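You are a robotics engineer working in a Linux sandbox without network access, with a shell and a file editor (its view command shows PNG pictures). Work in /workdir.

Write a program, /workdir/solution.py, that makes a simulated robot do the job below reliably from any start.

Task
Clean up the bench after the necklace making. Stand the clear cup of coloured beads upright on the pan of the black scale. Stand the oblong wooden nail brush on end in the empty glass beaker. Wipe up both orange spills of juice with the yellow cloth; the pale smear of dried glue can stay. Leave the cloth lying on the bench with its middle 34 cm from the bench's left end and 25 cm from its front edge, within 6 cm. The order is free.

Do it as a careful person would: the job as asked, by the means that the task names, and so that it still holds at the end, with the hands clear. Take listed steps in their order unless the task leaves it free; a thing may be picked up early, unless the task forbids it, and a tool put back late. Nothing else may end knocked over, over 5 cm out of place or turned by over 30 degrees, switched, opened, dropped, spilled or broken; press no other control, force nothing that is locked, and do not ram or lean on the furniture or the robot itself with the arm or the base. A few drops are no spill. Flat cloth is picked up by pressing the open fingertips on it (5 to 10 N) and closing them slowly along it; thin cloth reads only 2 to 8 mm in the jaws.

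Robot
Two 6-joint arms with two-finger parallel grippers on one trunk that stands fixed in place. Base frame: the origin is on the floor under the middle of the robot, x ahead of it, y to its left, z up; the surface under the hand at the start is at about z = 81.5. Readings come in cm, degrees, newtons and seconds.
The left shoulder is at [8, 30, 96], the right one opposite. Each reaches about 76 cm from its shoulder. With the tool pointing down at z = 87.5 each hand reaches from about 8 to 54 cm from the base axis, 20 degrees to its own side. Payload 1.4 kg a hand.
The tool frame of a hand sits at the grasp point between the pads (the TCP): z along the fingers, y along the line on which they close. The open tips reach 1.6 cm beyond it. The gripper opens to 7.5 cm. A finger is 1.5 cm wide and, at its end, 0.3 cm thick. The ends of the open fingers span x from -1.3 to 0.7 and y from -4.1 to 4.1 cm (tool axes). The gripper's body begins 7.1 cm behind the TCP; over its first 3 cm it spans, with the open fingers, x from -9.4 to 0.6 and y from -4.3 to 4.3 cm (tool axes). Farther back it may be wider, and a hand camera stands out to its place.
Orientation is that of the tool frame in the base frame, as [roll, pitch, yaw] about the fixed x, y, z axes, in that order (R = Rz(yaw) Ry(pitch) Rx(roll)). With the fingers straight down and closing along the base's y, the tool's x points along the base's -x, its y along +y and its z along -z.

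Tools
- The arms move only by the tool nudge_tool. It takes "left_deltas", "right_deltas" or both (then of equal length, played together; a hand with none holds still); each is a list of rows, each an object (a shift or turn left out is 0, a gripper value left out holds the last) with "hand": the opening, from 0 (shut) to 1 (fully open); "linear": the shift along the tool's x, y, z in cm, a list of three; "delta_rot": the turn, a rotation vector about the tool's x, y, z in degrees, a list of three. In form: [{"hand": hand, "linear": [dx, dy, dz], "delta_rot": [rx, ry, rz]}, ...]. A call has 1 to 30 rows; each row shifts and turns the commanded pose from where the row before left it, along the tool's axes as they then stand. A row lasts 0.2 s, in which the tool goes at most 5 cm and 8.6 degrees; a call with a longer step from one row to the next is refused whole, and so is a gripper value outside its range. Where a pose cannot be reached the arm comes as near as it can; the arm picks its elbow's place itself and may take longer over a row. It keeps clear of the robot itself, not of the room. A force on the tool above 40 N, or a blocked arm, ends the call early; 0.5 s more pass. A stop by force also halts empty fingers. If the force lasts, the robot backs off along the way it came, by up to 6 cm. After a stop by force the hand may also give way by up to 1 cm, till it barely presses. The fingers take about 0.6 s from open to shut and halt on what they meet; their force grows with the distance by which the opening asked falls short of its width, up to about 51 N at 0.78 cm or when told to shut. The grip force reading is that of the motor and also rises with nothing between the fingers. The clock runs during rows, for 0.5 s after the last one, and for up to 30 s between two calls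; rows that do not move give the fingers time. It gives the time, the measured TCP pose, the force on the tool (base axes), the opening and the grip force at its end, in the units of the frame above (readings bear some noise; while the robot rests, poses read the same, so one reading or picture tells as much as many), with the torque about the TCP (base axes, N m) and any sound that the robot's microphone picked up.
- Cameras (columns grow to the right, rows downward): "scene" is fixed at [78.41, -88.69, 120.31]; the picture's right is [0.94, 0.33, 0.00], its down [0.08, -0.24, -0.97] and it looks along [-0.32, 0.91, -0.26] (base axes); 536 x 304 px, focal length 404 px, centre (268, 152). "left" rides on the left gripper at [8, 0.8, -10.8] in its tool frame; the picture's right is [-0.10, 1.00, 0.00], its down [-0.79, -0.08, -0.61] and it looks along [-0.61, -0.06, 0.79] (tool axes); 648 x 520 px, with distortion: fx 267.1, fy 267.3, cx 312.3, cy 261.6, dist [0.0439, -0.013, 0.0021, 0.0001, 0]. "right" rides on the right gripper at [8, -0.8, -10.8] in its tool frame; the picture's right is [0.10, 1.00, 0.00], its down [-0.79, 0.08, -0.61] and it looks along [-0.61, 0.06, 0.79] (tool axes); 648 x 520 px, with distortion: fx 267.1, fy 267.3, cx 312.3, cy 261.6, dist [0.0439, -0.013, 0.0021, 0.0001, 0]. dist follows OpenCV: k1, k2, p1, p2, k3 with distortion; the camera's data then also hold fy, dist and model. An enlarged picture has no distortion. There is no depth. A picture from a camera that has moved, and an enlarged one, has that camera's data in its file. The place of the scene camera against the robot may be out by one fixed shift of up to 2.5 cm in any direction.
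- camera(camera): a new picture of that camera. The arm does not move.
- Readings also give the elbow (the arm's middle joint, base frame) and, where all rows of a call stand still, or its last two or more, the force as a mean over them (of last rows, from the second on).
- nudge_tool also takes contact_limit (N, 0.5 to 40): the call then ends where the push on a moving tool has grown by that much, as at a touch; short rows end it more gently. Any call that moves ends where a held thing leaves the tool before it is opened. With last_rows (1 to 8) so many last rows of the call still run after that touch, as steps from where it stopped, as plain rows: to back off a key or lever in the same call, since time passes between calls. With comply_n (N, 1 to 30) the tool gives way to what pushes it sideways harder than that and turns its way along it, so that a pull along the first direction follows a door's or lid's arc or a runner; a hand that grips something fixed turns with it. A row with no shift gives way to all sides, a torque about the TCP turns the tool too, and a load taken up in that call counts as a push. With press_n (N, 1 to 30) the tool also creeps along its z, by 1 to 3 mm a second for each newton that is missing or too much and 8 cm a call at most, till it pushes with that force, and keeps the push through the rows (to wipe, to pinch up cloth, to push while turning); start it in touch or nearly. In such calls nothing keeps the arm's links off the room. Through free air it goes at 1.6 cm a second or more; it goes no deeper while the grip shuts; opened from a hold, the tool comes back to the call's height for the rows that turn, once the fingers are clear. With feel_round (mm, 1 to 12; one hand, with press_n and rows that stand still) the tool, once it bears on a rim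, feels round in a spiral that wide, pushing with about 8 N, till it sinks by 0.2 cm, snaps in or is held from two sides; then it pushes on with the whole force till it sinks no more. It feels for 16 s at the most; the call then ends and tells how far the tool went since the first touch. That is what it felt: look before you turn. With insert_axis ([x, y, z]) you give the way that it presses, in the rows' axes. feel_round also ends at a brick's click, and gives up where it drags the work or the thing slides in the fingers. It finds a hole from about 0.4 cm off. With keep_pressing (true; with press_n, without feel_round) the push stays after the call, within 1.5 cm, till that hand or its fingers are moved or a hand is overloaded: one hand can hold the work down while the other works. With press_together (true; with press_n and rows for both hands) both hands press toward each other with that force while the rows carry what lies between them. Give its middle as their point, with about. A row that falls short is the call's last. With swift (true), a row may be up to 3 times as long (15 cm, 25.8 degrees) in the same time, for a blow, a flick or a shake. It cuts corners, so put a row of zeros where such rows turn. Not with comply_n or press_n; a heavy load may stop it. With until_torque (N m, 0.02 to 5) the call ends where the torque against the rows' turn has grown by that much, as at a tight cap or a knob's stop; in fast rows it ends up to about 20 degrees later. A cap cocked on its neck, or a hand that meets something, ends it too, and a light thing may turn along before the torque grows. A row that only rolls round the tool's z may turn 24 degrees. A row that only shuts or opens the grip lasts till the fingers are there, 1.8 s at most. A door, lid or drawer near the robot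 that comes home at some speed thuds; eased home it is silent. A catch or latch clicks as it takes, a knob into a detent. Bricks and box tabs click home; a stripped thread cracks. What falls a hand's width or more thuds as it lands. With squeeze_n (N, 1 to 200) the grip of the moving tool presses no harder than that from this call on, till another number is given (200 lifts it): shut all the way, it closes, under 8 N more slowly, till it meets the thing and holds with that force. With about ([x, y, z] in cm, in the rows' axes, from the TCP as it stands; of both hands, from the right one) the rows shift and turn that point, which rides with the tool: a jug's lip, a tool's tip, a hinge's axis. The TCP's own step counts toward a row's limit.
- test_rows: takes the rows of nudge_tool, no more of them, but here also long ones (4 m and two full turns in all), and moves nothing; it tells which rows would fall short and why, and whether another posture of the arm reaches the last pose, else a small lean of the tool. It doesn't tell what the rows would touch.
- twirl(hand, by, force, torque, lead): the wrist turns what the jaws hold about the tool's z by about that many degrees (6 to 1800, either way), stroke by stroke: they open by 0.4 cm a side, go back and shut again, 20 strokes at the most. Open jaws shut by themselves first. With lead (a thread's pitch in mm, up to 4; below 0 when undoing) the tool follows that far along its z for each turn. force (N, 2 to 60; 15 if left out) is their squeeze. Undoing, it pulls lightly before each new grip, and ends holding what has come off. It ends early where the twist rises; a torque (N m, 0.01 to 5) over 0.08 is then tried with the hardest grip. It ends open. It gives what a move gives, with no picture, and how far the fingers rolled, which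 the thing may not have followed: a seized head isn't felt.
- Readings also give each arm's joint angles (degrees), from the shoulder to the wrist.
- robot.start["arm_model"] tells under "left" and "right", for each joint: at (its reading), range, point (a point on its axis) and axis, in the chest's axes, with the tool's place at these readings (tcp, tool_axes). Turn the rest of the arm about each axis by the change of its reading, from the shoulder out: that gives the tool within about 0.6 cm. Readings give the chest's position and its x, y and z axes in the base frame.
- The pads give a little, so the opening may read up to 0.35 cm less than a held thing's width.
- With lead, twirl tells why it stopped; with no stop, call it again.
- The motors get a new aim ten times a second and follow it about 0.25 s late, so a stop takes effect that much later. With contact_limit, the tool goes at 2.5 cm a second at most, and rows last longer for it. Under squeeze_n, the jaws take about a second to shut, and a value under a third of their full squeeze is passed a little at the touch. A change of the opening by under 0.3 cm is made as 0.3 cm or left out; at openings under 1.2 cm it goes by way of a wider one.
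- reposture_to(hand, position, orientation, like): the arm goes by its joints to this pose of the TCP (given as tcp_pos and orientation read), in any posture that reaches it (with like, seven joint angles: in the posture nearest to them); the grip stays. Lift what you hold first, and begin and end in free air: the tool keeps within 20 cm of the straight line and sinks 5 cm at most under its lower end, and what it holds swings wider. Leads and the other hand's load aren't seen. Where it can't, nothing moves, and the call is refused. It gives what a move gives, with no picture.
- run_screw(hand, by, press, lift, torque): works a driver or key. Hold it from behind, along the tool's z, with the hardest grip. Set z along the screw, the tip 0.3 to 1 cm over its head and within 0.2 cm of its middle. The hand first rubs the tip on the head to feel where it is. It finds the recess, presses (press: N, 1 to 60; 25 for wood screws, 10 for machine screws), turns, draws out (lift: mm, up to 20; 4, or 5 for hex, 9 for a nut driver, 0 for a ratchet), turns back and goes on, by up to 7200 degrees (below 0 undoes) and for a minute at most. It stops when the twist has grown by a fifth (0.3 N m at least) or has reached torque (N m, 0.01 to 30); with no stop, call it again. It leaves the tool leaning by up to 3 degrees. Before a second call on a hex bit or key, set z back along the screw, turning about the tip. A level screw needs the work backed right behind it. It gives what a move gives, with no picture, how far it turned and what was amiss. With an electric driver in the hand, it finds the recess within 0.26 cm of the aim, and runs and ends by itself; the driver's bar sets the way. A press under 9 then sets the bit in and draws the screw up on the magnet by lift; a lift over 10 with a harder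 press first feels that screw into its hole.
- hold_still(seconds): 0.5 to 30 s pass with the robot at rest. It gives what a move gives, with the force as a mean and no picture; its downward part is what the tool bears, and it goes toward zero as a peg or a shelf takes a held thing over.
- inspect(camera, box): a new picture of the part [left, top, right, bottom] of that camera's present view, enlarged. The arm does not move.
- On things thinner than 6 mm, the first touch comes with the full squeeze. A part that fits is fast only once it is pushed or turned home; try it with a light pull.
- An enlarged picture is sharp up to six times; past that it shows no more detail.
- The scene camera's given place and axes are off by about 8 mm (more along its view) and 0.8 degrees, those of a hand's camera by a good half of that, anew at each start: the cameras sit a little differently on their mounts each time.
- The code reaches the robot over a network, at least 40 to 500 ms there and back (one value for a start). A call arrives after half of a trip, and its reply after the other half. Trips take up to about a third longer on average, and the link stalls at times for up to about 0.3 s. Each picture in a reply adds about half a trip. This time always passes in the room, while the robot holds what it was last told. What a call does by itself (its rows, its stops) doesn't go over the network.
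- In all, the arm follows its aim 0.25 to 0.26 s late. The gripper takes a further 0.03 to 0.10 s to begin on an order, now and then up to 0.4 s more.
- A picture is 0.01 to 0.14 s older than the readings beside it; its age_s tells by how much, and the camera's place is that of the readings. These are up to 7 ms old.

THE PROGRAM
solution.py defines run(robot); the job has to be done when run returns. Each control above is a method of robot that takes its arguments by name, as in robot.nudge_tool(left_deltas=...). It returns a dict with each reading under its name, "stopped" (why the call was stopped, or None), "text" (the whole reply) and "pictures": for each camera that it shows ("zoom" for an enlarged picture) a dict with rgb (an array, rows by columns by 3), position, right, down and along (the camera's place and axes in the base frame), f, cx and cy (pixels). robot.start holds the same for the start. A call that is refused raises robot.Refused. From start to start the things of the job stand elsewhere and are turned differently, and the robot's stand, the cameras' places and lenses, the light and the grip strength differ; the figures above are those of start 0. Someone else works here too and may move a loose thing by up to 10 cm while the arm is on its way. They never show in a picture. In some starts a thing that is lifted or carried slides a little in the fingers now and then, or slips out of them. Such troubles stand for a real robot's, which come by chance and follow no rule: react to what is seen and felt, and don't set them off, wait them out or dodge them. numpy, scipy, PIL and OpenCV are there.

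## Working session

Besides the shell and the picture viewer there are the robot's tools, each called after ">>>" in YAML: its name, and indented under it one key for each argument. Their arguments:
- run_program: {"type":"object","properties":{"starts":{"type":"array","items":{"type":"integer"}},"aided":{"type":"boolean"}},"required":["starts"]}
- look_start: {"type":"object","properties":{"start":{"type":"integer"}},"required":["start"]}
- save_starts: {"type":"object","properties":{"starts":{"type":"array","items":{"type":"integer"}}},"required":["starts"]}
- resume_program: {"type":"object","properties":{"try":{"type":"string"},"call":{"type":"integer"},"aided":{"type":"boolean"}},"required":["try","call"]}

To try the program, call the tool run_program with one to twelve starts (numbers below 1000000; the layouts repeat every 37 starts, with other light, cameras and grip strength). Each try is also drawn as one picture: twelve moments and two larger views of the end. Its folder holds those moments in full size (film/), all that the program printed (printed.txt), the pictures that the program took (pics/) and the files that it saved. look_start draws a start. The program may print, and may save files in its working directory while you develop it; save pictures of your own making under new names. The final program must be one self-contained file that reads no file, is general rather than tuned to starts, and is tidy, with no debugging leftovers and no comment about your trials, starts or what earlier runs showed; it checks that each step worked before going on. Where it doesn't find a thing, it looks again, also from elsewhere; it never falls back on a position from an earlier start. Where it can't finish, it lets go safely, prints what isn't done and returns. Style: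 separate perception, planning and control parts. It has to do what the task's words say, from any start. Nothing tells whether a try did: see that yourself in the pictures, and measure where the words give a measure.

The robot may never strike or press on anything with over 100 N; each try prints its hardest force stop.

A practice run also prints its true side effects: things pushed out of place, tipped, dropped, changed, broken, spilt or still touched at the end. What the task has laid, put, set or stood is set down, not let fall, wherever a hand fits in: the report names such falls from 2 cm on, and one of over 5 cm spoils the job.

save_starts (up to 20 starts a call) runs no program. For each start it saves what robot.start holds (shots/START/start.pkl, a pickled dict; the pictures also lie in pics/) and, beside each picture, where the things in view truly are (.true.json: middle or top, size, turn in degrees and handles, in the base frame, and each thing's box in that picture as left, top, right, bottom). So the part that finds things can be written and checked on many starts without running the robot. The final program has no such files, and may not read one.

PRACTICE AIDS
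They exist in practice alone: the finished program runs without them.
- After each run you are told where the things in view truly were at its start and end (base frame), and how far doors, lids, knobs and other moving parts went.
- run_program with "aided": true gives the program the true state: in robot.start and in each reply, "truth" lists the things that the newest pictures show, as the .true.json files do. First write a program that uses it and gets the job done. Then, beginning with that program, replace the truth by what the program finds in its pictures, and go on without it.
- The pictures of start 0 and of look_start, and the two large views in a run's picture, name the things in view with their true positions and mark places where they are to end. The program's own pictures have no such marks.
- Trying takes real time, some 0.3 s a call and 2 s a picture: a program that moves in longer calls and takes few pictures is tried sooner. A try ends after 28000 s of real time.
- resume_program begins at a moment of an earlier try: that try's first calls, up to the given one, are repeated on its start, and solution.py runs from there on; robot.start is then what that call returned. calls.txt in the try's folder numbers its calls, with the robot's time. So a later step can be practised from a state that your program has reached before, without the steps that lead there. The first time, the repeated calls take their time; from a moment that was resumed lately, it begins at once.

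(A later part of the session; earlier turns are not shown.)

```bash
cd /workdir && cat src/p3_planning.py
```

```text
# ======================================================================================
# Planning: obstacles, routes and grasps
# ======================================================================================

@dataclass
class Prism:
    """An upright obstacle: a rectangle widened by `radius`."""

    pose: Pose
    top: float
    radius: float = 0.0
    half: tuple = (0.0, 0.0)

    def distance(self, points):
        """Negative for points within it."""
        def from_corner(a, b):
            return np.hypot(np.maximum(a, 0), np.maximum(b, 0)) + np.minimum(np.maximum(a, b), 0)

        local = np.abs(self.pose.local(points)[..., :2]) - self.half
        beside = from_corner(local[..., 0], local[..., 1]) - self.radius
        return from_corner(beside, points[..., 2] - self.top)


def upright(point):
    return Pose(np.asarray(point, float), np.eye(3))


CUP_TAPER = (CUP_RIM_RADIUS - CUP_FOOT_RADIUS) / CUP_HEIGHT
ROBOT_PLATE = Prism(upright([0, 0, 0]), 88.7, half=(15.6, 45))
BENCH_TOP = Prism(upright([0, 0, 0]), BENCH_Z - 0.3, half=(100, 150))   # a touch does no harm
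ANYTHING_ON_BENCH = Prism(upright([0, 0, 0]), BENCH_Z + BEAKER_HEIGHT + 1, half=(100, 150))
CLOTH_CELL, JUICE_CELL = 0.3, 0.15   # the spacing of the points that stand for them
LAST_DROPS = 0.3                     # square cm of juice that count as wiped
CLOTH_TOLERANCE = 3.5


@dataclass
class Scene:
    """What is known of the bench. A thing is None while its place is unknown."""

    corner: np.ndarray = None   # front left corner of the bench top
    scale: Pose = None
    cup: np.ndarray = None      # middle of its foot
    beaker: np.ndarray = None   # middle of its rim
    brush: Pose = None          # while it lies on the bench
    brush_in_beaker: bool = False
    stamp: Pose = None
    card: np.ndarray = None     # points that it covered at first
    cloth: np.ndarray = None    # points that it covers
    spills: np.ndarray = None   # points that the puddles covered at first
    juice: np.ndarray = None    # points that have not been seen clean since
    bare: cKDTree = None        # points of the bench with nothing on them

    def obstacles(self, *ignore):
        found = {"plate": ROBOT_PLATE, "bench": BENCH_TOP}
        if self.scale is not None:
            found["scale"] = Prism(self.scale, BENCH_Z + SCALE_HEIGHT + 0.2,
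                                   half=(SCALE_LENGTH / 2, SCALE_WIDTH / 2))
        if self.cup is not None:
            found["cup"] = Prism(upright(self.cup), self.cup[2] + CUP_HEIGHT, CUP_RIM_RADIUS)
        if self.beaker is not None:
            found["beaker"] = Prism(upright(self.beaker), self.beaker[2] + 0.6, BEAKER_RADIUS)
        if self.brush is not None:
            across = on_bench([*self.brush.p[:2], bearing(grasp_frame(self.brush, 0).R[:, 1])])
            *half, height = np.abs(across.local(self.brush.apply(BRUSH_BODY))).max(axis=0)
            found["brush"] = Prism(across, BENCH_Z + height + 0.2, half=half)
        if self.stamp is not None:
            found["stamp foot"] = Prism(self.stamp, BENCH_Z + STAMP_FOOT[2],
                                        half=np.array(STAMP_FOOT[:2]) / 2)
            found["stamp knob"] = Prism(self.stamp, BENCH_Z + STAMP_HEIGHT, STAMP_KNOB_RADIUS)
        return [prism for name, prism in found.items() if name not in ignore]

    def brush_parts(self):
        if self.brush_in_beaker:
            rings = [circle(BEAKER_RADIUS, z) for z in (0.6, -BEAKER_HEIGHT)]
            return [self.beaker + np.concatenate(rings)]
        return [] if self.brush is None else [self.brush.apply(BRUSH_BODY)]

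    def cup_parts(self):
        return [] if self.cup is None else [self.cup + CUP_POINTS]

    def stamp_parts(self):
        if self.stamp is None:
            return []
        half = np.array(STAMP_FOOT) * [0.5, 0.5, 0] + 0.4
        return [self.stamp.apply(box_corners(-half, half + STAMP_FOOT[2] * Z)),
                self.stamp.apply(box_corners((-2, -2, 0), (2, 2, STAMP_HEIGHT + 0.4)))]

    def beside_spills(self):
        """The things that the cloth could push along: their points, and the fingers' gap to them."""
        things = [(self.beaker, BEAKER_RADIUS + 3.5), (self.card, 5.0)]
        return [(np.atleast_2d(points), gap) for points, gap in things if points is not None]

    def cloth_goal(self):
        return self.corner + [CLOTH_FROM_FRONT, -CLOTH_FROM_LEFT, 0]

    def cup_is_on_pan(self):
        if self.scale is None or self.cup is None:
            return False
        offset = self.scale.local(self.cup)[:2] - [PAN_OFFSET, 0]
        return np.abs(offset).max() < PAN_WIDTH / 2 - CUP_FOOT_RADIUS

    def juice_is_gone(self):
        return self.juice is not None and len(self.juice) * JUICE_CELL ** 2 < LAST_DROPS

    def beaker_is_on_juice(self):
        return (self.beaker is not None
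                and level_distance(self.juice, self.beaker).min() < BEAKER_RADIUS + 1.8)

    def cloth_is_in_place(self):
        return (self.cloth is not None
                and level_distance(self.cloth.mean(axis=0), self.cloth_goal()) < CLOTH_TOLERANCE)


def hand_spheres(opening):
    """Spheres (x, y, z, radius) in the tool frame that stand for the fingers, body and camera."""
    spheres = [(8.7, 0, -11.8, 2.7), (4.5, 0, -12, 1.6), (1, 0, -12, 1.6), (-4.4, 0, -12.5, 3.2)]
    spheres += [(x, y, z, 0.3) for x in np.linspace(-9.2, 0.5, 5) for y in (-4.1, -2, 0, 2, 4.1)
                for z in (-6.5, -9.8)]
    for z in (1.6, 1.0, 0.4, -0.2, -0.8, -1.4, -2.0, -2.8, -3.7, -4.8, -6.5):
        back = np.interp(-z, (-1.6, 2, 3.7, 4.8), (-0.7, -3.9, -6.5, -9.6))
        thick = np.interp(-z, (-1.6, 1, 4.8), (0.3, 0.8, 2.3))
        spheres += [(x, side * (opening / 2 + out), z, 0) for x in np.linspace(0.55, back, 5)
                    for side in (-1, 1) for out in (0, thick)]
    return np.array(spheres, float)


def clearance(model, q, opening, obstacles, load=None):
    """For each posture, the gap from the arm, with the points `load` in its hand, to each obstacle."""
    elbow, joint, wrist, tcp, axes = model.chain(q + model.offset)
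    local = hand_spheres(opening)
    if load is not None:
        local = np.concatenate([local, np.insert(load, 3, 0, axis=1)])
    points = model.drift + np.concatenate(
        [tcp[:, None] + local[:, :3] @ axes.transpose(0, 2, 1),
         np.stack([wrist, joint, (2 * joint + elbow) / 3], axis=1)], axis=1)
    columns = [Prism(upright(model.base), 102, 6.0), Prism(upright(model.base * [1, -1, 1]), 126, 8.0)]
    gaps = np.stack([obstacle.distance(points) for obstacle in obstacles + columns], axis=1)
    return (gaps - np.append(local[:, 3], [4.0, 4.0, 3.5])).min(axis=2)


def comfort(model, poses, opening, obstacles, load=None, gap=1.0):
    """How well the arm takes each pose of a stack: below 0 not at all, 1 well, 1.5 at the most."""
    q = model.joints_for(poses)
    score = np.minimum((model.slack(q) - 2) / 8, 1.5)
    for part in np.array_split(np.flatnonzero(score > 0), 1 + len(q) // 400):
        room = clearance(model, q[part], opening, obstacles, load).min(axis=1)
        score[part] = np.minimum(score[part], room / gap - 0.1)
    return score


def choices(*options):
    """Every combination of the options, as one flat array for each."""
    return [column.ravel() for column in np.meshgrid(*options, indexing="ij")]


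def joint_line(a, b, step=3.0):
    return np.linspace(a, b, int(np.abs(b - a).max() / step) + 2)


def straight_line(model, a, b):
    """The joints along a straight move of the tool."""
    return np.array([model.joints_for(pose) for pose in [a] + a.line_to(b, 1.0, 3.0)])


def is_clear(model, path, ends, opening, obstacles, load):
    """Whether a path keeps its distance. Near its given ends it may be as close as they are."""
    if model.slack(path).min() < min(0.5, model.slack(ends).min() - 0.1):
        return False
    at_ends = clearance(model, ends, opening, obstacles, load)
    away = np.linalg.norm(model.true_pose(path).p[:, None] - model.true_pose(ends).p, axis=-1)
    needed = np.minimum((at_ends - 0.3 + 0.12 * away[..., None]).min(axis=1), 1.8)
    return bool((clearance(model, path, opening, obstacles, load) >= needed).all())


def plan_route(model, start, goal, opening, obstacles, load=None):
    """Legs of joint postures from start to goal, by way of higher postures where needed."""
    ends = np.array([start, goal])
    nodes = list(ends)
    for q in ends:
        nodes += [model.joints_for(model.true_pose(q).shifted(lift * Z)) for lift in (4, 8, 12)]
        nodes += [np.array([q[0], *high, 90, q[5] / 2]) for high in ((5, 85, 80), (15, 65, 72))]
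    nodes = [q for i, q in enumerate(nodes) if i < 2 or model.slack(q) > 2]
    queue, done = [(0.0, [0])], set()
    while queue:
        cost, trail = heapq.heappop(queue)
        legs = [joint_line(nodes[a], nodes[b]) for a, b in zip(trail, trail[1:])]
        if trail[-1] in done or legs and not is_clear(model, legs[-1], ends, opening, obstacles, load):
            continue
        if trail[-1] == 1:
            return legs
        done.add(trail[-1])
        for i in set(range(len(nodes))) - done:
            effort = np.linalg.norm((nodes[i] - nodes[trail[-1]]) * [1, 1, 1, 0.6, 0.4, 0.2])
            heapq.heappush(queue, (cost + effort + 10, trail + [i]))
    raise Trouble("no free route for the arm")


def plan_level_route(model, start, goal, opening, obstacles, load):
    """Legs between two tool poses that keep the load level: up, across, round obstacles, down."""
    ends = np.array([model.joints_for(start), model.joints_for(goal)])
    aside = unit(np.cross(Z, goal.p - start.p + 1e-3 * X))
    halfway = start.R @ Rotation.from_rotvec(start.turn_to(goal) / 2, degrees=True).as_matrix()
    options = sorted(zip(*choices((1.5, 4, 7, 10), (0, -5, 5, -10, 10, -16, 16), (0.5, 0.2))),
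                     key=lambda option: 2 * option[0] + abs(option[1]))
    for lift, detour, share in options:
        z = max(start.p[2], goal.p[2]) + lift
        middle = Pose(at_height(start.p + share * (goal.p - start.p) + detour * aside, z), halfway)
        stops = [start, Pose(at_height(start.p, z), start.R), *[middle] * bool(detour),
                 Pose(at_height(goal.p, z), goal.R), goal]
        legs = [straight_line(model, a, b) for a, b in zip(stops, stops[1:])]
        if is_clear(model, np.concatenate(legs), ends, opening, obstacles, load):
            return legs
    return None


def plan_look(eyes, points, obstacles):
    """The arm and tool pose whose camera shows most of the points, from near and steeply above.

    `eyes` holds one earlier picture from each open hand, which tells what its camera can see.
    """
    middle, plans = at_height(points.mean(axis=0), BENCH_Z), []
    for eye in eyes:
        turn, tilt, back, height = choices(np.arange(-60, 61, 20), np.arange(-12, 49, 10),
                                           (0, 5, 10, 15, 20), (22, 26, 30, 34))
        yaw = bearing(middle - eye.model.base) + turn
        axes = tool_axes(yaw, tilt)
        cameras = middle - back[:, None] * heading(yaw) + np.outer(height, Z)
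        poses = Pose(cameras - axes @ eye.mount.p, axes)
        shown = eye.sees(eye.tool.apply((points - poses.p[:, None]) @ axes)).mean(axis=1)
        score = 6 * shown + 20 * height / (height ** 2 + back ** 2) - np.abs(turn) / 600
        score[comfort(eye.model, poses, FULL_OPENING, obstacles, gap=3) < 0.3] = 0
        plans.append((score.max(), eye.model.side, poses[score.argmax()]))
    score, side, pose = max(plans, key=lambda plan: plan[0])
    if score < 3:
        raise Trouble("no arm can look at that place")
    return side, pose


APPROACH = 9.0   # a grasp is neared from this far


@dataclass
class Transfer:
    """How one arm takes a thing and where it puts it. `held` is the thing's pose in the tool frame."""

    side: str
    opening: float
    pick: Pose
    place: Pose
    held: Pose
    score: float
    approach: float = APPROACH


def standoff(poses, distance):
    """Away from a grasp: back along fingers that slant from the camera, else straight up."""
    away = np.where(poses.R[..., 2:, 0] < 0, -poses.R[..., 2], Z)
    return poses.shifted(distance * away)


def approach_comfort(model, poses, opening, obstacles, gap, approach=APPROACH):
    return np.min([comfort(model, standoff(poses, back), opening, obstacles, gap=gap)
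                   for back in (0, 3, approach)], axis=0)


CUP_POINTS = np.concatenate([circle(CUP_FOOT_RADIUS + CUP_TAPER * z, z, 14)
                             for z in np.linspace(0, CUP_HEIGHT, 4)])


def rim_grasp(wall, tilt):
    """The tool in the cup's frame, pinching its left (+1) or right (-1) wall flat from above."""
    depth, axes = 2.3, tool_axes(0, tilt)
    tips = axes @ np.array([0.5, 0, 1.6]), axes @ np.array([-0.7, 0, 1.6])
    lowest = np.minimum(tips[0][:, 2], tips[1][:, 2])
    back = tips[0][:, 0] - (lowest + depth - tips[0][:, 2]) * np.tan(np.radians(tilt))
    front = tips[1][:, 0] + depth * np.tan(np.radians(np.maximum(42 - tilt, 0)))
    rim = Pose(np.outer(wall * (CUP_RIM_RADIUS - 0.2), Y) + CUP_HEIGHT * Z,
               rot(X, -wall * np.degrees(np.arctan(CUP_TAPER))))
    return rim.times(Pose(np.outer(-(back + front) / 2, X) - np.outer(lowest + depth, Z), axes))


def plan_cup(models, scene):
    """The best way to pinch the cup's rim and stand it on the pan with one tilt of the hand."""
    opening, plans = 3.8, []
    wall, tilt = choices((-1, 1), np.arange(10, 56, 5.0))
    grasps = rim_grasp(wall, tilt)
    for model in models:
        grasp, turn = choices(np.arange(len(wall)), np.arange(-75, 76, 15.0))
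        picks = Pose(scene.cup, rot(Z, bearing(scene.cup - model.base) + turn)).times(grasps[grasp])
        taking = np.minimum(
            approach_comfort(model, picks, opening, scene.obstacles("cup"), 1.5),
            comfort(model, picks.shifted(4 * Z), opening, scene.obstacles("cup"), gap=1.5))
        taking = (taking - np.abs(turn) / 300).reshape(len(wall), -1)
        grasp, turn, short = choices(np.arange(len(wall)), np.arange(-30, 31, 10.0), (0.3, 1.2, 2.0))
        pan = scene.scale.apply([PAN_OFFSET, 0, SCALE_HEIGHT])
        spots = pan - np.outer(short, heading(bearing(pan - model.base)))
        places = Pose(spots, rot(Z, bearing(pan - model.base) + turn)).times(grasps[grasp])
        putting = np.min([comfort(model, places.shifted(lift * Z), opening, scene.obstacles("cup"))
                          for lift in (0, 4)], axis=0)
        putting = (putting - np.abs(turn) / 300 - short / 3).reshape(len(wall), -1)
        for k in range(len(wall)):
            place = places[k * putting.shape[1] + putting[k].argmax()]
            plans += [Transfer(model.side, opening, picks[k * taking.shape[1] + i], place,
                               grasps[k].inverse(),
                               min(taking[k, i], putting[k].max() + 0.5) - tilt[k] / 100)
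                      for i in np.argsort(-taking[k])[:3]
                      if taking[k, i] > 0 and putting[k].max() > -0.5]
    for plan in sorted(plans, key=lambda plan: -plan.score)[:25]:
        model = next(model for model in models if model.side == plan.side)
        if plan_level_route(model, plan.pick.shifted(Z), plan.place.shifted(1.5 * Z), 0.5,
                            scene.obstacles("cup"), plan.held.apply(CUP_POINTS)):
            return plan
    raise Trouble("no way to carry the cup to the scale")


BRUSH_POINTS = np.concatenate([BRUSH_BODY[:16] * [scale, 1, flip]
                               for scale in (1, 0.4) for flip in (1, -1)])
GRIP_FROM_END, GRIP_ABOVE_MIDDLE = 1.5, 0.5
BRUSH_RELEASE = 4.3   # the opening that lets the brush go inside the beaker


def stands(brush):
    return np.all(brush.R[..., 2, 0] > 0.7)


def grasp_frame(brush, flips):
    """The brush's frame, with z up if it lies: as it is (0), or for a grasp from the other side (1)."""
    turns = 180 * np.asarray(flips)
    if stands(brush):
        return Pose(brush.p, brush.R @ rot(X, turns))
    return Pose(brush.p, rot(Z, bearing(brush.R[..., 0]) + turns))


def end_grasp(tilt):
    """The tool in the brush's frame, on its +x end and slanted towards the other end."""
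    return Pose(np.array([BRUSH_LENGTH / 2 - GRIP_FROM_END, 0, GRIP_ABOVE_MIDDLE]), tool_axes(0, -tilt))


def hanging_in_beaker(beaker, yaw, lean, held):
    """The tool's pose when the held brush hangs as deep in the beaker as the fingers allow.

    `lean` is the brush's angle from upright; its middle is in the middle of the beaker.
    """
    down = -held.R[..., 0]
    axes = tool_axes(yaw, np.degrees(np.arctan2(down[..., 0], down[..., 2])) - lean)
    middle = (axes @ held.p[..., None])[..., 0]
    fingers = hand_spheres(BRUSH_RELEASE)[:, :3] @ np.swapaxes(axes, -1, -2)
    over_rim = np.abs(level_distance(fingers, middle[..., None, :]) - BEAKER_RADIUS) < 0.55
    z = np.maximum(beaker[2] - np.where(over_rim, fingers[..., 2], 1.0).min(axis=-1),
                   beaker[2] - BEAKER_HEIGHT + 0.4 + BRUSH_LENGTH / 2 - middle[..., 2])
    return Pose((beaker - middle) * [1, 1, 0] + z[..., None] * Z, axes)


def hover_over_beaker(place, held, height=BRUSH_LENGTH + 0.5):
    return place.shifted(height * (place.R @ held.R)[..., 0])


def peek_at_beaker(model, beaker, yaw, lean, held):
    """The brush high, slanted and beside the beaker, so that the camera has the whole rim in view."""
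    axes = hanging_in_beaker(beaker, yaw, lean + 15, held).R
    beside = beaker + rot(Z, yaw) @ [-3, 7.3 * model.sign, 2.6]
    return Pose(beside - axes @ held.apply(-BRUSH_LENGTH / 2 * X), axes)


def plan_insertion(model, scene, held):
    """The best yaw and lean in which an arm lowers the held brush into the beaker, and its score."""
    turn, lean = choices(np.arange(-90, 91, 7.5), (0.0, 3.0, 6.0, 9.0))
    yaw = bearing(scene.beaker - model.base) + turn
    places = hanging_in_beaker(scene.beaker, yaw, lean, held)
    others = scene.obstacles("brush", "beaker")
    stops = (peek_at_beaker(model, scene.beaker, yaw, lean, held), hover_over_beaker(places, held),
             places, places.backed(6))
    score = np.min([comfort(model, poses, BRUSH_RELEASE, others, gap=1.5) for poses in stops], axis=0)
    best = np.argmax(np.where(score > 0, score - lean / 12 - np.abs(turn) / 200, score - 9))
    return yaw[best], lean[best], score[best] - lean[best] / 20


def end_grasp_options(models, scene, brushes):
    """For each arm, end and slant: the scores of a stack of brush poses, and how it is done."""
    obstacles = scene.obstacles("brush")
    tilts, approach = ((60, 70, 50, 80, 40), 5.0) if stands(brushes) else ((25, 30, 20, 15), APPROACH)
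    for model, tilt in [(model, tilt) for model in models for tilt in tilts]:
        held = end_grasp(tilt).inverse()
        yaw, lean, putting = plan_insertion(model, scene, held)
        if putting < 0.1:
            continue
        place = hanging_in_beaker(scene.beaker, yaw, lean, held)
        for end, opening in [(end, opening) for end in (0, 1) for opening in (6.2, 5.2)]:
            picks = grasp_frame(brushes, end).times(end_grasp(tilt))
            taking = np.minimum(approach_comfort(model, picks, opening, obstacles, 0.5, approach),
                                comfort(model, picks.shifted(4 * Z), opening, obstacles, gap=0.5))
            score = (np.minimum(taking, min(putting, 1.1)) - 0.15 * (opening < 6)
                     - abs(tilt - tilts[0] - 2) / 50)
            yield Transfer(model.side, opening, picks, place, held, score, approach)


def plan_brush(models, scene):
    """The way to take the brush by one end and lower it into the beaker, or None."""
    best = max(end_grasp_options(models, scene, scene.brush[None]),
               key=lambda plan: plan.score[0], default=None)
    if best is None or best.score[0] < (-0.3 if stands(scene.brush) else 0.35):
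        return None
    return replace(best, pick=best.pick[0], score=best.score[0])


def plan_brush_turn(models, scene):
    """The way to lay the brush down anew, so that an arm can then take it by one end."""
    if stands(scene.brush):
        raise Trouble("no way to take the standing brush")
    x, y, yaw = choices(np.arange(26, 51, 4.0), np.arange(-42, 63, 4.0), np.arange(0, 180, 22.5))
    spots = Pose(np.stack([x, y, np.full(len(x), scene.brush.p[2])], axis=1), rot(Z, yaw))
    footprint = np.array([(a, b, 0) for a in np.linspace(-6, 6, 7) for b in (-3, 0, 3)])
    corners = spots.p[:, None] + footprint @ spots.R.transpose(0, 2, 1)
    own = (np.abs(grasp_frame(scene.brush, 0).local(corners)[..., :2]) < [7.5, 5]).all(axis=-1)
    on_top = (corners[..., 0] > scene.corner[0] + 2) & (corners[..., 1] < scene.corner[1] - 2)
    spots = spots[(((scene.bare.query(corners[..., :2])[0] < 0.6) | own) & on_top).all(axis=1)]
    later = np.max([np.full(len(spots.p), -1.0)]
                   + [plan.score for plan in end_grasp_options(models, scene, spots)], axis=0)
    spots, later = spots[later > 0.4], later[later > 0.4]
    obstacles, plans = scene.obstacles("brush"), []
    for model, end, tilt, opening in [(model, end, tilt, opening) for model in models for end in (0, 1)
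                                      for tilt in (0, 15, 30) for opening in (6.2, 5.2)]:
        grasp = Pose(GRIP_ABOVE_MIDDLE * Z, tool_axes(0, tilt))
        pick = grasp_frame(scene.brush, [end]).times(grasp)
        taking = approach_comfort(model, pick, opening, obstacles, 0.5)[0] - 0.15 * (opening < 6)
        for flip in (0, 1) if taking > 0 and len(later) else ():
            places = grasp_frame(spots, flip).times(grasp)
            putting = np.minimum(approach_comfort(model, places, 5.2, obstacles, 0.5), later)
            score = (putting.clip(-9, 1.2) + taking
                     - level_distance(spots.p, scene.brush.p) / 60 - tilt / 200)
            score[model.slack(model.joints_for(places)) < 4] = -9
            plans.append(Transfer(model.side, opening, pick[0], places[score.argmax()],
                                  grasp.inverse(), score.max()))
    best = max(plans, key=lambda plan: plan.score, default=None)
    if best is None or best.score < -1:
        raise Trouble("no way to take the brush")
    return best


PUSH_OPENING, PINCH_OPENING = 4.0, 5.0


def plan_push(models, scene):
    """The arm and the two tool poses that slide the beaker's foot a little way off the juice."""
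    way, length = choices(np.arange(0, 360, 15.0), np.arange(2.0, 9.0, 0.5))
    ahead, foot = heading(way), at_height(scene.beaker, BENCH_Z + 1)
    feet, others = foot + length[:, None] * ahead, scene.obstacles("beaker")
    gap = cKDTree(scene.juice).query(feet)[0] - BEAKER_RADIUS
    room = np.min([prism.distance(feet) for prism in scene.obstacles("beaker", "bench")]
                  + [cKDTree(scene.cloth).query(feet)[0], feet[:, 0] - scene.corner[0]], axis=0)
    cost = np.maximum(3.5 - gap, 0) + 3 * np.maximum(length - 4.5, 0) + length / 10
    cost[(gap < 2) | (room < BEAKER_RADIUS + 1)] = np.inf
    cradle = Pose(foot + 2.2 * Z - (BEAKER_RADIUS + 0.35) * ahead, tool_axes(way + 180, -15))
    starts, ends = cradle.shifted(-1.5 * ahead), cradle.shifted(length[:, None] * ahead)
    ease = np.array([np.minimum(approach_comfort(model, starts, PUSH_OPENING, scene.obstacles(), 1.0),
                                approach_comfort(model, ends, PUSH_OPENING, others, 1.0))
                     for model in models])
    costs = np.where(ease > 0.3, cost - ease, np.inf)
    arm, best = np.unravel_index(costs.argmin(), costs.shape)
    if not np.isfinite(costs.min()):
        raise Trouble("no arm can slide the beaker off the juice")
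    return models[arm].side, starts[best], ends[best]


def on_tips(point, axes):
    """The tool with the lowest corner of its fingertips at a point."""
    corners = np.array([(0.55, 0, 1.6), (-0.7, 0, 1.6)]) @ np.swapaxes(axes, -1, -2)
    return Pose(point - corners.mean(axis=-2) * [1, 1, 0] - corners[..., 2:].min(axis=-2) * Z, axes)


def leading_spot(cloth, towards, inset=3.5):
    """A spot within the cloth's edge, on the side from which it is pulled towards a point."""
    around = cKDTree(cloth).query_ball_point(cloth, inset, return_length=True)
    within = cloth[around > 0.97 * around.max()]
    middle = cloth.mean(axis=0)
    ahead, aside, _ = ((within - middle) @ rot(Z, bearing(towards - middle))).T
    return within[np.argmax(ahead - 0.6 * np.abs(aside))]


def zigzag(juice, ahead, lead, overrun, dwell=0):
    """Fingertip points that cross the juice in the direction `ahead`, swinging from side to side."""
    frame = Pose(at_height(juice[0], BENCH_Z + 0.6), rot(Z, bearing(ahead)))
    low, high = frame.local(juice).min(axis=0), frame.local(juice).max(axis=0)
    along = np.pad(np.arange(low[0] - lead, high[0] + overrun, 1.7), (0, dwell), mode="edge")
    return frame.apply([(x, (low[1] + high[1]) / 2 + 2 * (-1) ** k, 0) for k, x in enumerate(along)])


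def long_stroke(scene):
    """A stroke over all the juice. It swings out a little further, since the cloth lags behind."""
    stroke = zigzag(scene.juice, -X, 1, 7.5)
    return stroke + np.clip((stroke.mean(axis=0) - scene.cloth.mean(axis=0)) @ Y, -1.5, 1.5) * Y


def patch_stroke(scene):
    """A stroke over the largest remnant. It heads for a thing close by, so the cloth trails away."""
    juice = scene.juice
    densest = juice[cKDTree(juice).query_ball_point(juice, 2.0, return_length=True).argmax()]
    patch = juice[level_distance(juice, densest) < 4]
    for points, gap in scene.beside_spills():
        nearest = points[level_distance(points, densest).argmin()]
        if level_distance(nearest, patch).min() < gap + 3:
            return zigzag(patch, nearest - densest, 7, 0, dwell=4)
    return zigzag(patch, -X, 1, 4.5)


def wiping_way(scene):
    """Fingertip points that pull the cloth over the juice, then back to its place.

    Spread out, it takes all the juice in one long stroke and is folded over on the way back.
    Once folded, it takes one remnant at a time, backing off first so that no flap sweeps ahead.
    """
    spread = len(scene.cloth) * CLOTH_CELL ** 2 > 350
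    stroke = long_stroke(scene) if spread else patch_stroke(scene)
    stroke[:, 0] = np.maximum(stroke[:, 0], scene.corner[0] + 3.5)
    end, lift = scene.cloth_goal() + (3.5 if spread else 1) * X, (6 if spread else 3) * Z
    turn = at_height(stroke[-2:].mean(axis=0), BENCH_Z)
    back = np.linspace(turn + 4 * unit(end - turn), end - 5 * X, 4) + lift
    way = np.array([*stroke, *back, end + 1.2 * Z])
    for points, gap in scene.beside_spills():
        short = np.maximum(gap - cKDTree(points[:, :2]).query(way[:, :2])[0], 0)
        way += short[:, None] * unit((way - points.mean(axis=0)) * [1, 1, 0])
    ahead = at_height(turn - stroke[:2].mean(axis=0), 0)
    spot = leading_spot(scene.cloth, turn + ahead, 3.5 if spread else 2.8)
    run_up = (spot - way[0]) @ unit(ahead)
    backing_off = [spot - run_up * unit(ahead) + lift / 2] if run_up > 1 else []
    return [spot, *backing_off, *way]


def laying_way(scene):
    """Fingertip points that pull the cloth's middle to its place."""
    shift = scene.cloth_goal() - scene.cloth.mean(axis=0)
    spot = leading_spot(scene.cloth, scene.cloth_goal())
    return [spot, *np.linspace(spot + Z, spot + shift + unit(shift) + Z, 4)]


def plan_drag(models, scene, way):
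    """The arm and tool poses that take the fingertips along a way, from a pinch at its start.

    The hand's attitude is the cheapest sequence: clear of things, steep, and changing little.
    """
    obstacles = scene.obstacles("bench")
    yaw, tilt = choices(np.arange(-90, 91, 15.0), np.arange(0, 46, 5.0))
    axes = tool_axes(yaw, tilt)
    change = ((yaw[:, None] - yaw) / 25) ** 2 + ((tilt[:, None] - tilt) / 20) ** 2
    plans = []
    for model in models:
        total, trails = (tilt / 12) ** 3 + np.abs(yaw) / 60, np.zeros((len(yaw), 0), int)
        for k, point in enumerate(way):
            poses = on_tips(point, axes)
            ease = (comfort(model, poses, 1.0, obstacles, gap=1.5) if 0 < k < len(way) - 1
                    else approach_comfort(model, poses, PINCH_OPENING, obstacles, 1.5))
            before = (total + change).argmin(axis=1) if k else np.arange(len(yaw))
            total = (total[before] + change[np.arange(len(yaw)), before] + tilt / 300
                     + np.where(ease > 0.1, 2 * np.maximum(1.1 - ease, 0), np.inf))
            trails = np.column_stack([trails[before], np.arange(len(yaw))])
        plans.append((total.min(), model.side,
                      [on_tips(point, axes[i]) for point, i in zip(way, trails[total.argmin()])]))
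    cost, side, poses = min(plans, key=lambda plan: plan[0])
    if not np.isfinite(cost):
        raise Trouble("no arm can pull the cloth that way")
    return side, poses
```

```bash
cd /workdir && cat dev/pp.py; cat dev/rec.py; cat dev/build.sh; cat runs/032_start20172/printed.txt; sed -n 60,100p runs/032_start20172/calls.txt; python3 dev/pp.py 3 0.8 032_start20172:75,77,81,84,127,166,241,279,320
```

```text
"""pp.py cols scale RUN:call,call.. : the pictures of a run without recorder, by call number -> view/a.png"""
import sys,glob,cv2,numpy as np
cols,sc=int(sys.argv[1]),float(sys.argv[2]); ims=[]
for a in sys.argv[3:]:
    run,cs=a.split(':'); calls=[int(l.split()[0]) for l in open(f'/workdir/runs/{run}/calls.txt') if 'camera' in l]
    files=[f for f in sorted(glob.glob(f'/workdir/runs/{run}/pics/*.png')) if '/000_' not in f]; assert len(files)==len(calls),(len(files),len(calls))
    for c in cs.split(','):
        im=cv2.resize(cv2.imread(files[calls.index(int(c))])[::-1,::-1].copy(),None,fx=sc,fy=sc,interpolation=cv2.INTER_AREA)
        cv2.putText(im,f'{run[9:]}:{c}',(4,14),0,.5,(0,0,255),1); ims.append(im)
while len(ims)%cols: ims.append(np.zeros_like(ims[0]))
cv2.imwrite('/workdir/view/a.png',np.vstack([np.hstack(ims[i:i+cols]) for i in range(0,len(ims),cols)]))


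# ---- development recorder
import pickle as _pk, sys as _sys, time as _tm, traceback as _tb
_run = run
class _Rec:
    def __init__(s, robot):
        s._r = robot; s.start = robot.start; s.Refused = robot.Refused; s._f = open('rec.pkl', 'wb'); s._n = 0; s._put('start', {}, robot.start)
    def _put(s, name, kw, r):
        r = dict(r)
        r['pictures'] = {c: {**p, 'rgb': cv2.imencode('.png', p['rgb'])[1]} for c, p in r.get('pictures', {}).items()}
        _pk.dump((name, kw, r), s._f); s._f.flush()
        if 'time' in r: _Out.t = r['time']
        _Out.n = s._n; s._n += 1
    def __getattr__(s, name):
        def f(**kw):
            r = getattr(s._r, name)(**kw); s._put(name, kw, r); return r
        return f
class _Out:
    t = 0; n = 0
    def __init__(s): s.f = open('out.txt', 'w', buffering=1); s.new = True
    def write(s, x):
        if s.new: s.f.write(f'[{_Out.n} {_Out.t:.0f}s] ')
        s.f.write(x); s.new = x.endswith('\n')
    def flush(s): pass
def _after(owner, name, log):
    f = owner[name] if isinstance(owner, dict) else getattr(owner, name)
    def g(*a, **k):
        r = f(*a, **k)
        x = log(r, *a, **k)
        if x is not None: print(*x)
        return r
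    owner.__setitem__(name, g) if isinstance(owner, dict) else setattr(owner, name, g)
_G = globals()
_after(Job, 'seek', lambda r, s, n, v, g: (n, s.place_of(n) if r else 'not seen', len(v)))
_after(Job, 'perceive', lambda r, s, v: ('survey: in beaker', s.scene.brush_in_beaker, 'brush', s.scene.brush and (s.scene.brush.p, s.scene.brush.R[:, 0], s.scene.brush.R[:, 2]), 'stamp', s.scene.stamp and s.scene.stamp.p, 'card', None if s.scene.card is None else s.scene.card.mean(0)))
_after(Job, 'take', lambda r, s, n, *a: (n, 'grip', r.opening, r.reading('grasp_force')))
_after(Job, 'turn_brush', lambda r, s: ('turned', s.scene.brush.p))
_after(Job, 'lower_into_beaker', lambda r, s, arm, place: ('released', place.p))
_after(Job, 'inspect_cloth', lambda r, s: None if s.scene.juice is None else ('juice', round(len(s.scene.juice) * JUICE_CELL ** 2, 2), s.scene.juice.mean(0) if len(s.scene.juice) else '', 'cloth area', round(len(s.scene.cloth) * .09)))
_after(Arm, 'pinch', lambda r, s: ('pinched', s.opening, s.tool.p))
_after(_G, 'calibrate_colour', lambda r, m, v: (m.side, m.offset, m.camera_shift, m.grey))
_after(_G, 'find_held_brush', lambda r, v, e, w: ('held brush', v.opening, r and (r.p, e.turn_to(r))))
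_after(_G, 'beaker_is_at', lambda r, v, b: ('rim share', match_outline(v, log_value(v), b + BEAKER_RIM, 0.75, glass_edge)[-1].mean(), r))
_after(_G, 'plan_cup', lambda r, m, s: ('cup plan', r.side, round(r.score, 2), 'short', s.scale.local(r.place.times(r.held).p) - [PAN_OFFSET, 0, 0]))
_after(_G, 'plan_push', lambda r, m, s: ('push', r[0], r[1].p, r[2].p))
_after(_G, 'plan_drag', lambda r, m, s, w: ('drag', r[0], [(p.p.round(0), round(float(bearing(p.R[:, 1]) - 90)), round(np.degrees(np.arccos(-p.R[2, 2])))) for p in (r[1][0], r[1][len(r[1]) // 2], r[1][-1])]))
_attempt = Job.attempt
def _logged(self, step):
    def f():
        try: step()
        except (ValueError, IndexError): print(_tb.format_exc()[-700:]); raise
    self.tries[step] += 1
    r = _attempt(self, f)
    return r
Job.attempt = _logged
def run(robot):
    old = _sys.stdout; _sys.stdout = _Out(); t0 = _tm.time()
    np.set_printoptions(suppress=True, precision=2, linewidth=200)
    try: _run(_Rec(robot))
    except Exception: print(_tb.format_exc()); raise
    finally:
        print('real', round(_tm.time() - t0), 'cpu', round(_tm.process_time())); _sys.stdout = old
#!/bin/bash
cd /workdir; cat src/p*.py > solution.py
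for f in "$@"; do [ "$f" = dev ] && cat dev/rec.py >> solution.py || cat "$f" >> solution.py; done
python -m py_compile solution.py && wc -l solution.py
Looking again: the brush does not sit in the hand as it should.
Looking again: the left arm stopped: stopped in row 17 (left hand): the held thing left the tool; the commanded pose is now the measured one.
Looking again: the brush is out of sight.
Looking again: the brush is out of sight.
Looking again: no brush found.
Looking again: the brush is out of sight.
Looking again: the brush is out of sight.
Looking again: the brush is out of sight.
Looking again: the brush is out of sight.
Not done: the brush is not in the beaker.
60 106.7 s camera
61 109.4 s nudge_tool
62 110.7 s nudge_tool
63 110.8 s camera
64 113.5 s nudge_tool
65 114.8 s nudge_tool
66 116.8 s nudge_tool
67 122.0 s nudge_tool
68 124.2 s nudge_tool
69 126.3 s nudge_tool
70 129.4 s nudge_tool
71 129.6 s camera
72 132.0 s nudge_tool
73 138.2 s nudge_tool
74 139.4 s nudge_tool
75 139.6 s camera
76 142.3 s nudge_tool
77 142.4 s camera
78 145.0 s nudge_tool
79 147.1 s nudge_tool
80 149.2 s nudge_tool
81 149.3 s camera
82 156.7 s nudge_tool
83 158.3 s nudge_tool
84 158.5 s camera
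85 163.3 s nudge_tool
86 164.7 s nudge_tool
87 169.9 s nudge_tool
88 171.6 s nudge_tool
89 173.0 s nudge_tool
90 174.5 s nudge_tool
91 176.0 s nudge_tool
92 176.2 s camera
93 178.4 s nudge_tool
94 178.6 s camera
95 180.8 s nudge_tool
96 181.0 s camera
97 183.1 s nudge_tool
98 183.2 s camera
99 185.3 s nudge_tool
100 185.4 s camera
```

View /workdir/view/a.png

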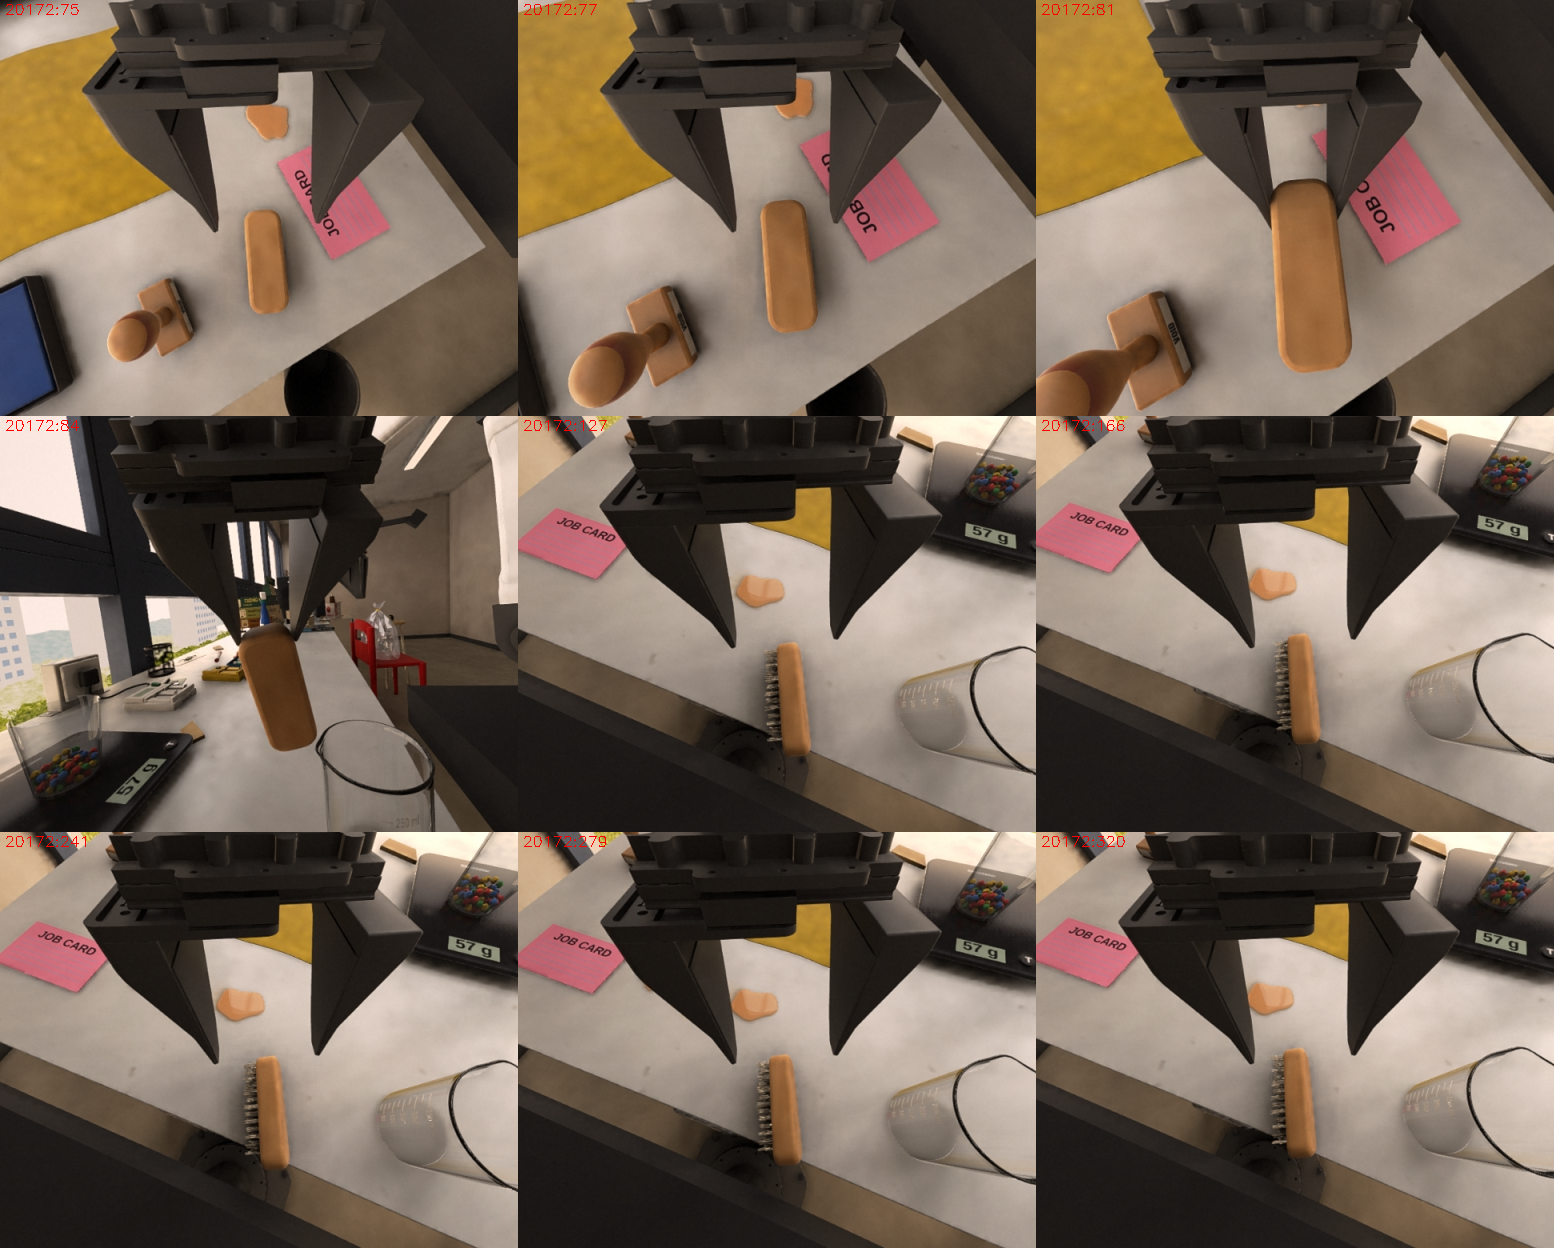

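```bash
cd /workdir && ls runs/032_start20172 runs/032_start20172/pics | head -20; f=$(ls runs/032_start20172/pics/*.json | sed -n 40p); cat $f; echo; cat dev/load.py; cat dev/sidev.py; cat dev/brushset.py dev/brushtest.py; ls /tmp/br | wc -l
```

```text
runs/032_start20172:
calls.txt
film
film.png
pics
printed.txt
solution.py

runs/032_start20172/pics:
000_left.json
000_left.png
000_right.json
000_right.png
000_scene.json
000_scene.png
007_left.json
007_left.png
009_left.json
009_left.png
011_left.json
{"position": [19.19, -37.73, 112.84], "right": [0.364, 0.9314, -0.0014], "down": [0.7185, -0.2799, 0.6366], "along": [0.5926, -0.2326, -0.7712], "f": 267.1, "cx": 312.3, "cy": 261.6, "fy": 267.3, "dist": [0.0439, -0.013, 0.0021, 0.0001, 0], "model": "radial", "age_s": 0.039}
import pickle, cv2, numpy as np, sys, os, glob
sys.path.insert(0,'/workdir/dev')
def load(run,limit=10**9,decode=True):
    out=[]
    with open(f'/workdir/runs/{run}/rec.pkl','rb') as f:
        while len(out)<limit:
            try: name,kw,r=pickle.load(f)
            except EOFError: break
            for p in r.get('pictures',{}).values() if decode else (): p['rgb']=cv2.imdecode(p['rgb'],1)
            out.append((name,kw,r))
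    return out
def parts(*names):
    g={'__name__':'sol'}
    import types
    m=types.ModuleType('sol'); sys.modules['sol']=m
    for f in sorted(glob.glob('/workdir/src/p*.py')):
        if not names or any(n in f for n in names): exec(compile(open(f).read(),f,'exec'),m.__dict__)
    return m
import json
np.set_printoptions(suppress=True,precision=2,linewidth=200)
STARTS=[0,1,2,3,5,10,11,12,16,17,23,32]
def truth(n):
    d={}
    for f in glob.glob(f'/workdir/shots/{n%37}/pics/*.true.json'):
        d.update({t['name']:t for t in json.load(open(f))['things']})
    return d
def shift(n):
    c=truth(n)['cleaning cloth']['centre']; return np.array([c[0]-56.2,c[1]-5.8,0])
def views_of(S,run,start_pics=False,limit=10**9,keep=lambda i,n:True):
    L=load(run,limit,False); st=L[0][2]; M={s:S.ArmModel(s,st) for s in S.SIDES}; V={s:[] for s in S.SIDES}; last=st
    for i,(n,k,r) in enumerate(L):
        if 'time' in r: last=r
        for c,p in r.get('pictures',{}).items():
            if c in M and (i or start_pics) and (i<40 or keep(i,len(L))):
                p['rgb']=cv2.imdecode(p['rgb'],1); v=S.View(p,M[c],np.delete(last[c+'_joint angles'],2),last[c+'_gripper_width']); v.call=i; v.side=c; v.state=last; V[c].append(v)
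    return M,V
def calibrated(S,run,**k):
    M,V=views_of(S,run,**k)
    for s in S.SIDES:
        sv=V[s][:nsurvey(run)]
        S.calibrate_joints(M[s],sv); S.calibrate_mount(M[s],sv); S.calibrate_colour(M[s],sv)
        for v in V[s]: v.relocate()
    return M,V
def nsurvey(run): return 5 if run[:3]=='009' else 6 if int(run[:3])<16 else 8
"""sidev.py RUN:calls x y heading.. : lying-brush fits in close views"""
import sys,warnings; sys.path.insert(0,'/workdir/dev'); warnings.simplefilter('ignore')
from load import *
S=parts(); run,cs=sys.argv[1].split(':'); cs=[int(c) for c in cs.split(',')]; at=np.array([*map(float,sys.argv[2:4]),83.2])
M,V=calibrated(S,run,keep=lambda i,k:i in cs,limit=max(cs)+1); ims=[]
fo=S.fit_outline; log=[]
def spy(view,parts,guess,*a):
    r=fo(view,parts,guess,*a); log.append((guess,r,parts(r[0])[0])); return r
S.fit_outline=spy
for v in [v for s in V for v in V[s] if v.call in cs]:
    log.clear(); b=S.find_lying_brush([v],S.Grid.around(at,16,.2)); print(v.call,None if b is None else (b.p,b.R[:,0],b.R[:,2]))
    for g,r,_ in log: print('   ',g,r[0],round(r[1],2),round(r[2],2))
    mid=v.project(at); tiles=[(np.clip(v.balanced,0,1.2)*200).astype(np.uint8)[...,::-1].copy()]+[cv2.cvtColor((f*255).clip(0,255).astype(np.uint8),cv2.COLOR_GRAY2BGR) for f in (S.is_orange(v),S.is_wood(v))]
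    if b is not None: cv2.polylines(tiles[0],[cv2.convexHull(v.project(b.apply(S.BRUSH_WOOD)).astype(np.int32))],True,(255,0,0),1)
    ims.append(np.vstack([cv2.getRectSubPix(t,(200,220),tuple(mid.astype(float)))[::-1,::-1] for t in tiles]))
cv2.imwrite('/workdir/view/a.png',cv2.resize(np.hstack(ims),None,fx=1.3,fy=1.3))
"""brushset.py runs.. : caches the close looks at the brush in /tmp/br"""
import sys,warnings,re,gc; sys.path.insert(0,'/workdir/dev'); warnings.simplefilter('ignore')
from load import *
S=parts(); os.makedirs('/tmp/br',exist_ok=True); num=lambda s:np.array(re.findall(r'-?\d+\.\d*',s),float)
for d in sys.argv[1:]:
    run=os.path.basename(d)
    if os.path.exists(f'/tmp/br/{run}.pkl') or not os.path.exists(f'/tmp/bk/{run}.pkl'): continue
    M=pickle.load(open(f'/tmp/bk/{run}.pkl','rb'))[0]
    L=load(run,decode=False); pics={}; last=L[0][2]
    for i,(n,k,r) in enumerate(L):
        if 'time' in r: last=r
        for c,p in r.get('pictures',{}).items():
            if c in M and i: pics[i]=(p,c,np.delete(last[c+'_joint angles'],2),last[c+'_gripper_width'])
    looks=[]; pose=None
    for line in open(d+'/out.txt'):
        m=re.match(r'\[(\d+) \d+s\] (survey: .*brush (\(.*\)) stamp (.*) card|brush (\[.*\]|not seen) 1$)',line)
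        if not m: continue
        if m[3]: pose=num(m[3]).reshape(3,3); stamp=num(m[4]); continue
        if pose is not None and int(m[1]) in pics: looks.append((int(m[1]),pics[int(m[1])],pose.copy(),stamp,num(m[5])))
        if pose is not None and len(num(m[5])): pose[0]=num(m[5])
    pickle.dump((M,looks),open(f'/tmp/br/{run}.pkl','wb'))
"""brushtest.py [runs]: the lying-brush finder on cached close looks, against what the run found"""
import sys,warnings,time; sys.path.insert(0,'/workdir/dev'); warnings.simplefilter('ignore')
from load import *
S=parts(); rows=[]
for f in sorted(glob.glob('/tmp/br/*.pkl')):
    run=os.path.basename(f)[:-4]
    if sys.argv[1:] and not any(run.endswith(a) for a in sys.argv[1:]): continue
    M,looks=pickle.load(open(f,'rb'))
    for c,(p,s,j,o),pose,stamp,was in looks:
        if abs(pose[1,2])>.5 or len(was) and np.linalg.norm(was-pose[0])>12: continue
        v=S.View({**p,'rgb':cv2.imdecode(p['rgb'],1)},M[s],j,o); e=S.Pose(pose[0],np.transpose([pose[1],np.cross(pose[2],pose[1]),pose[2]]))
        if len(stamp): S.hide([v],S.Scene(stamp=S.upright(stamp)).stamp_parts())
        t=time.time(); b=S.find_lying_brush([v],S.Grid.around(e.p,16,.2),e); t=time.time()-t
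        d=9 if b is None or not len(was) else np.linalg.norm(b.p-was); rows.append((d,S.find_lying_brush.share,t))
        if d>.3 or rows[-1][1]<.72: print(run,c,'was',was,'now',None if b is None else (b.p,b.R[:,0].round(2),b.R[:,2].round(1)),round(rows[-1][1],2),np.array(S.find_lying_brush.dark),flush=True)
print(len(rows),np.percentile(rows,[0,10,50,90,100],axis=0).T)
61
```

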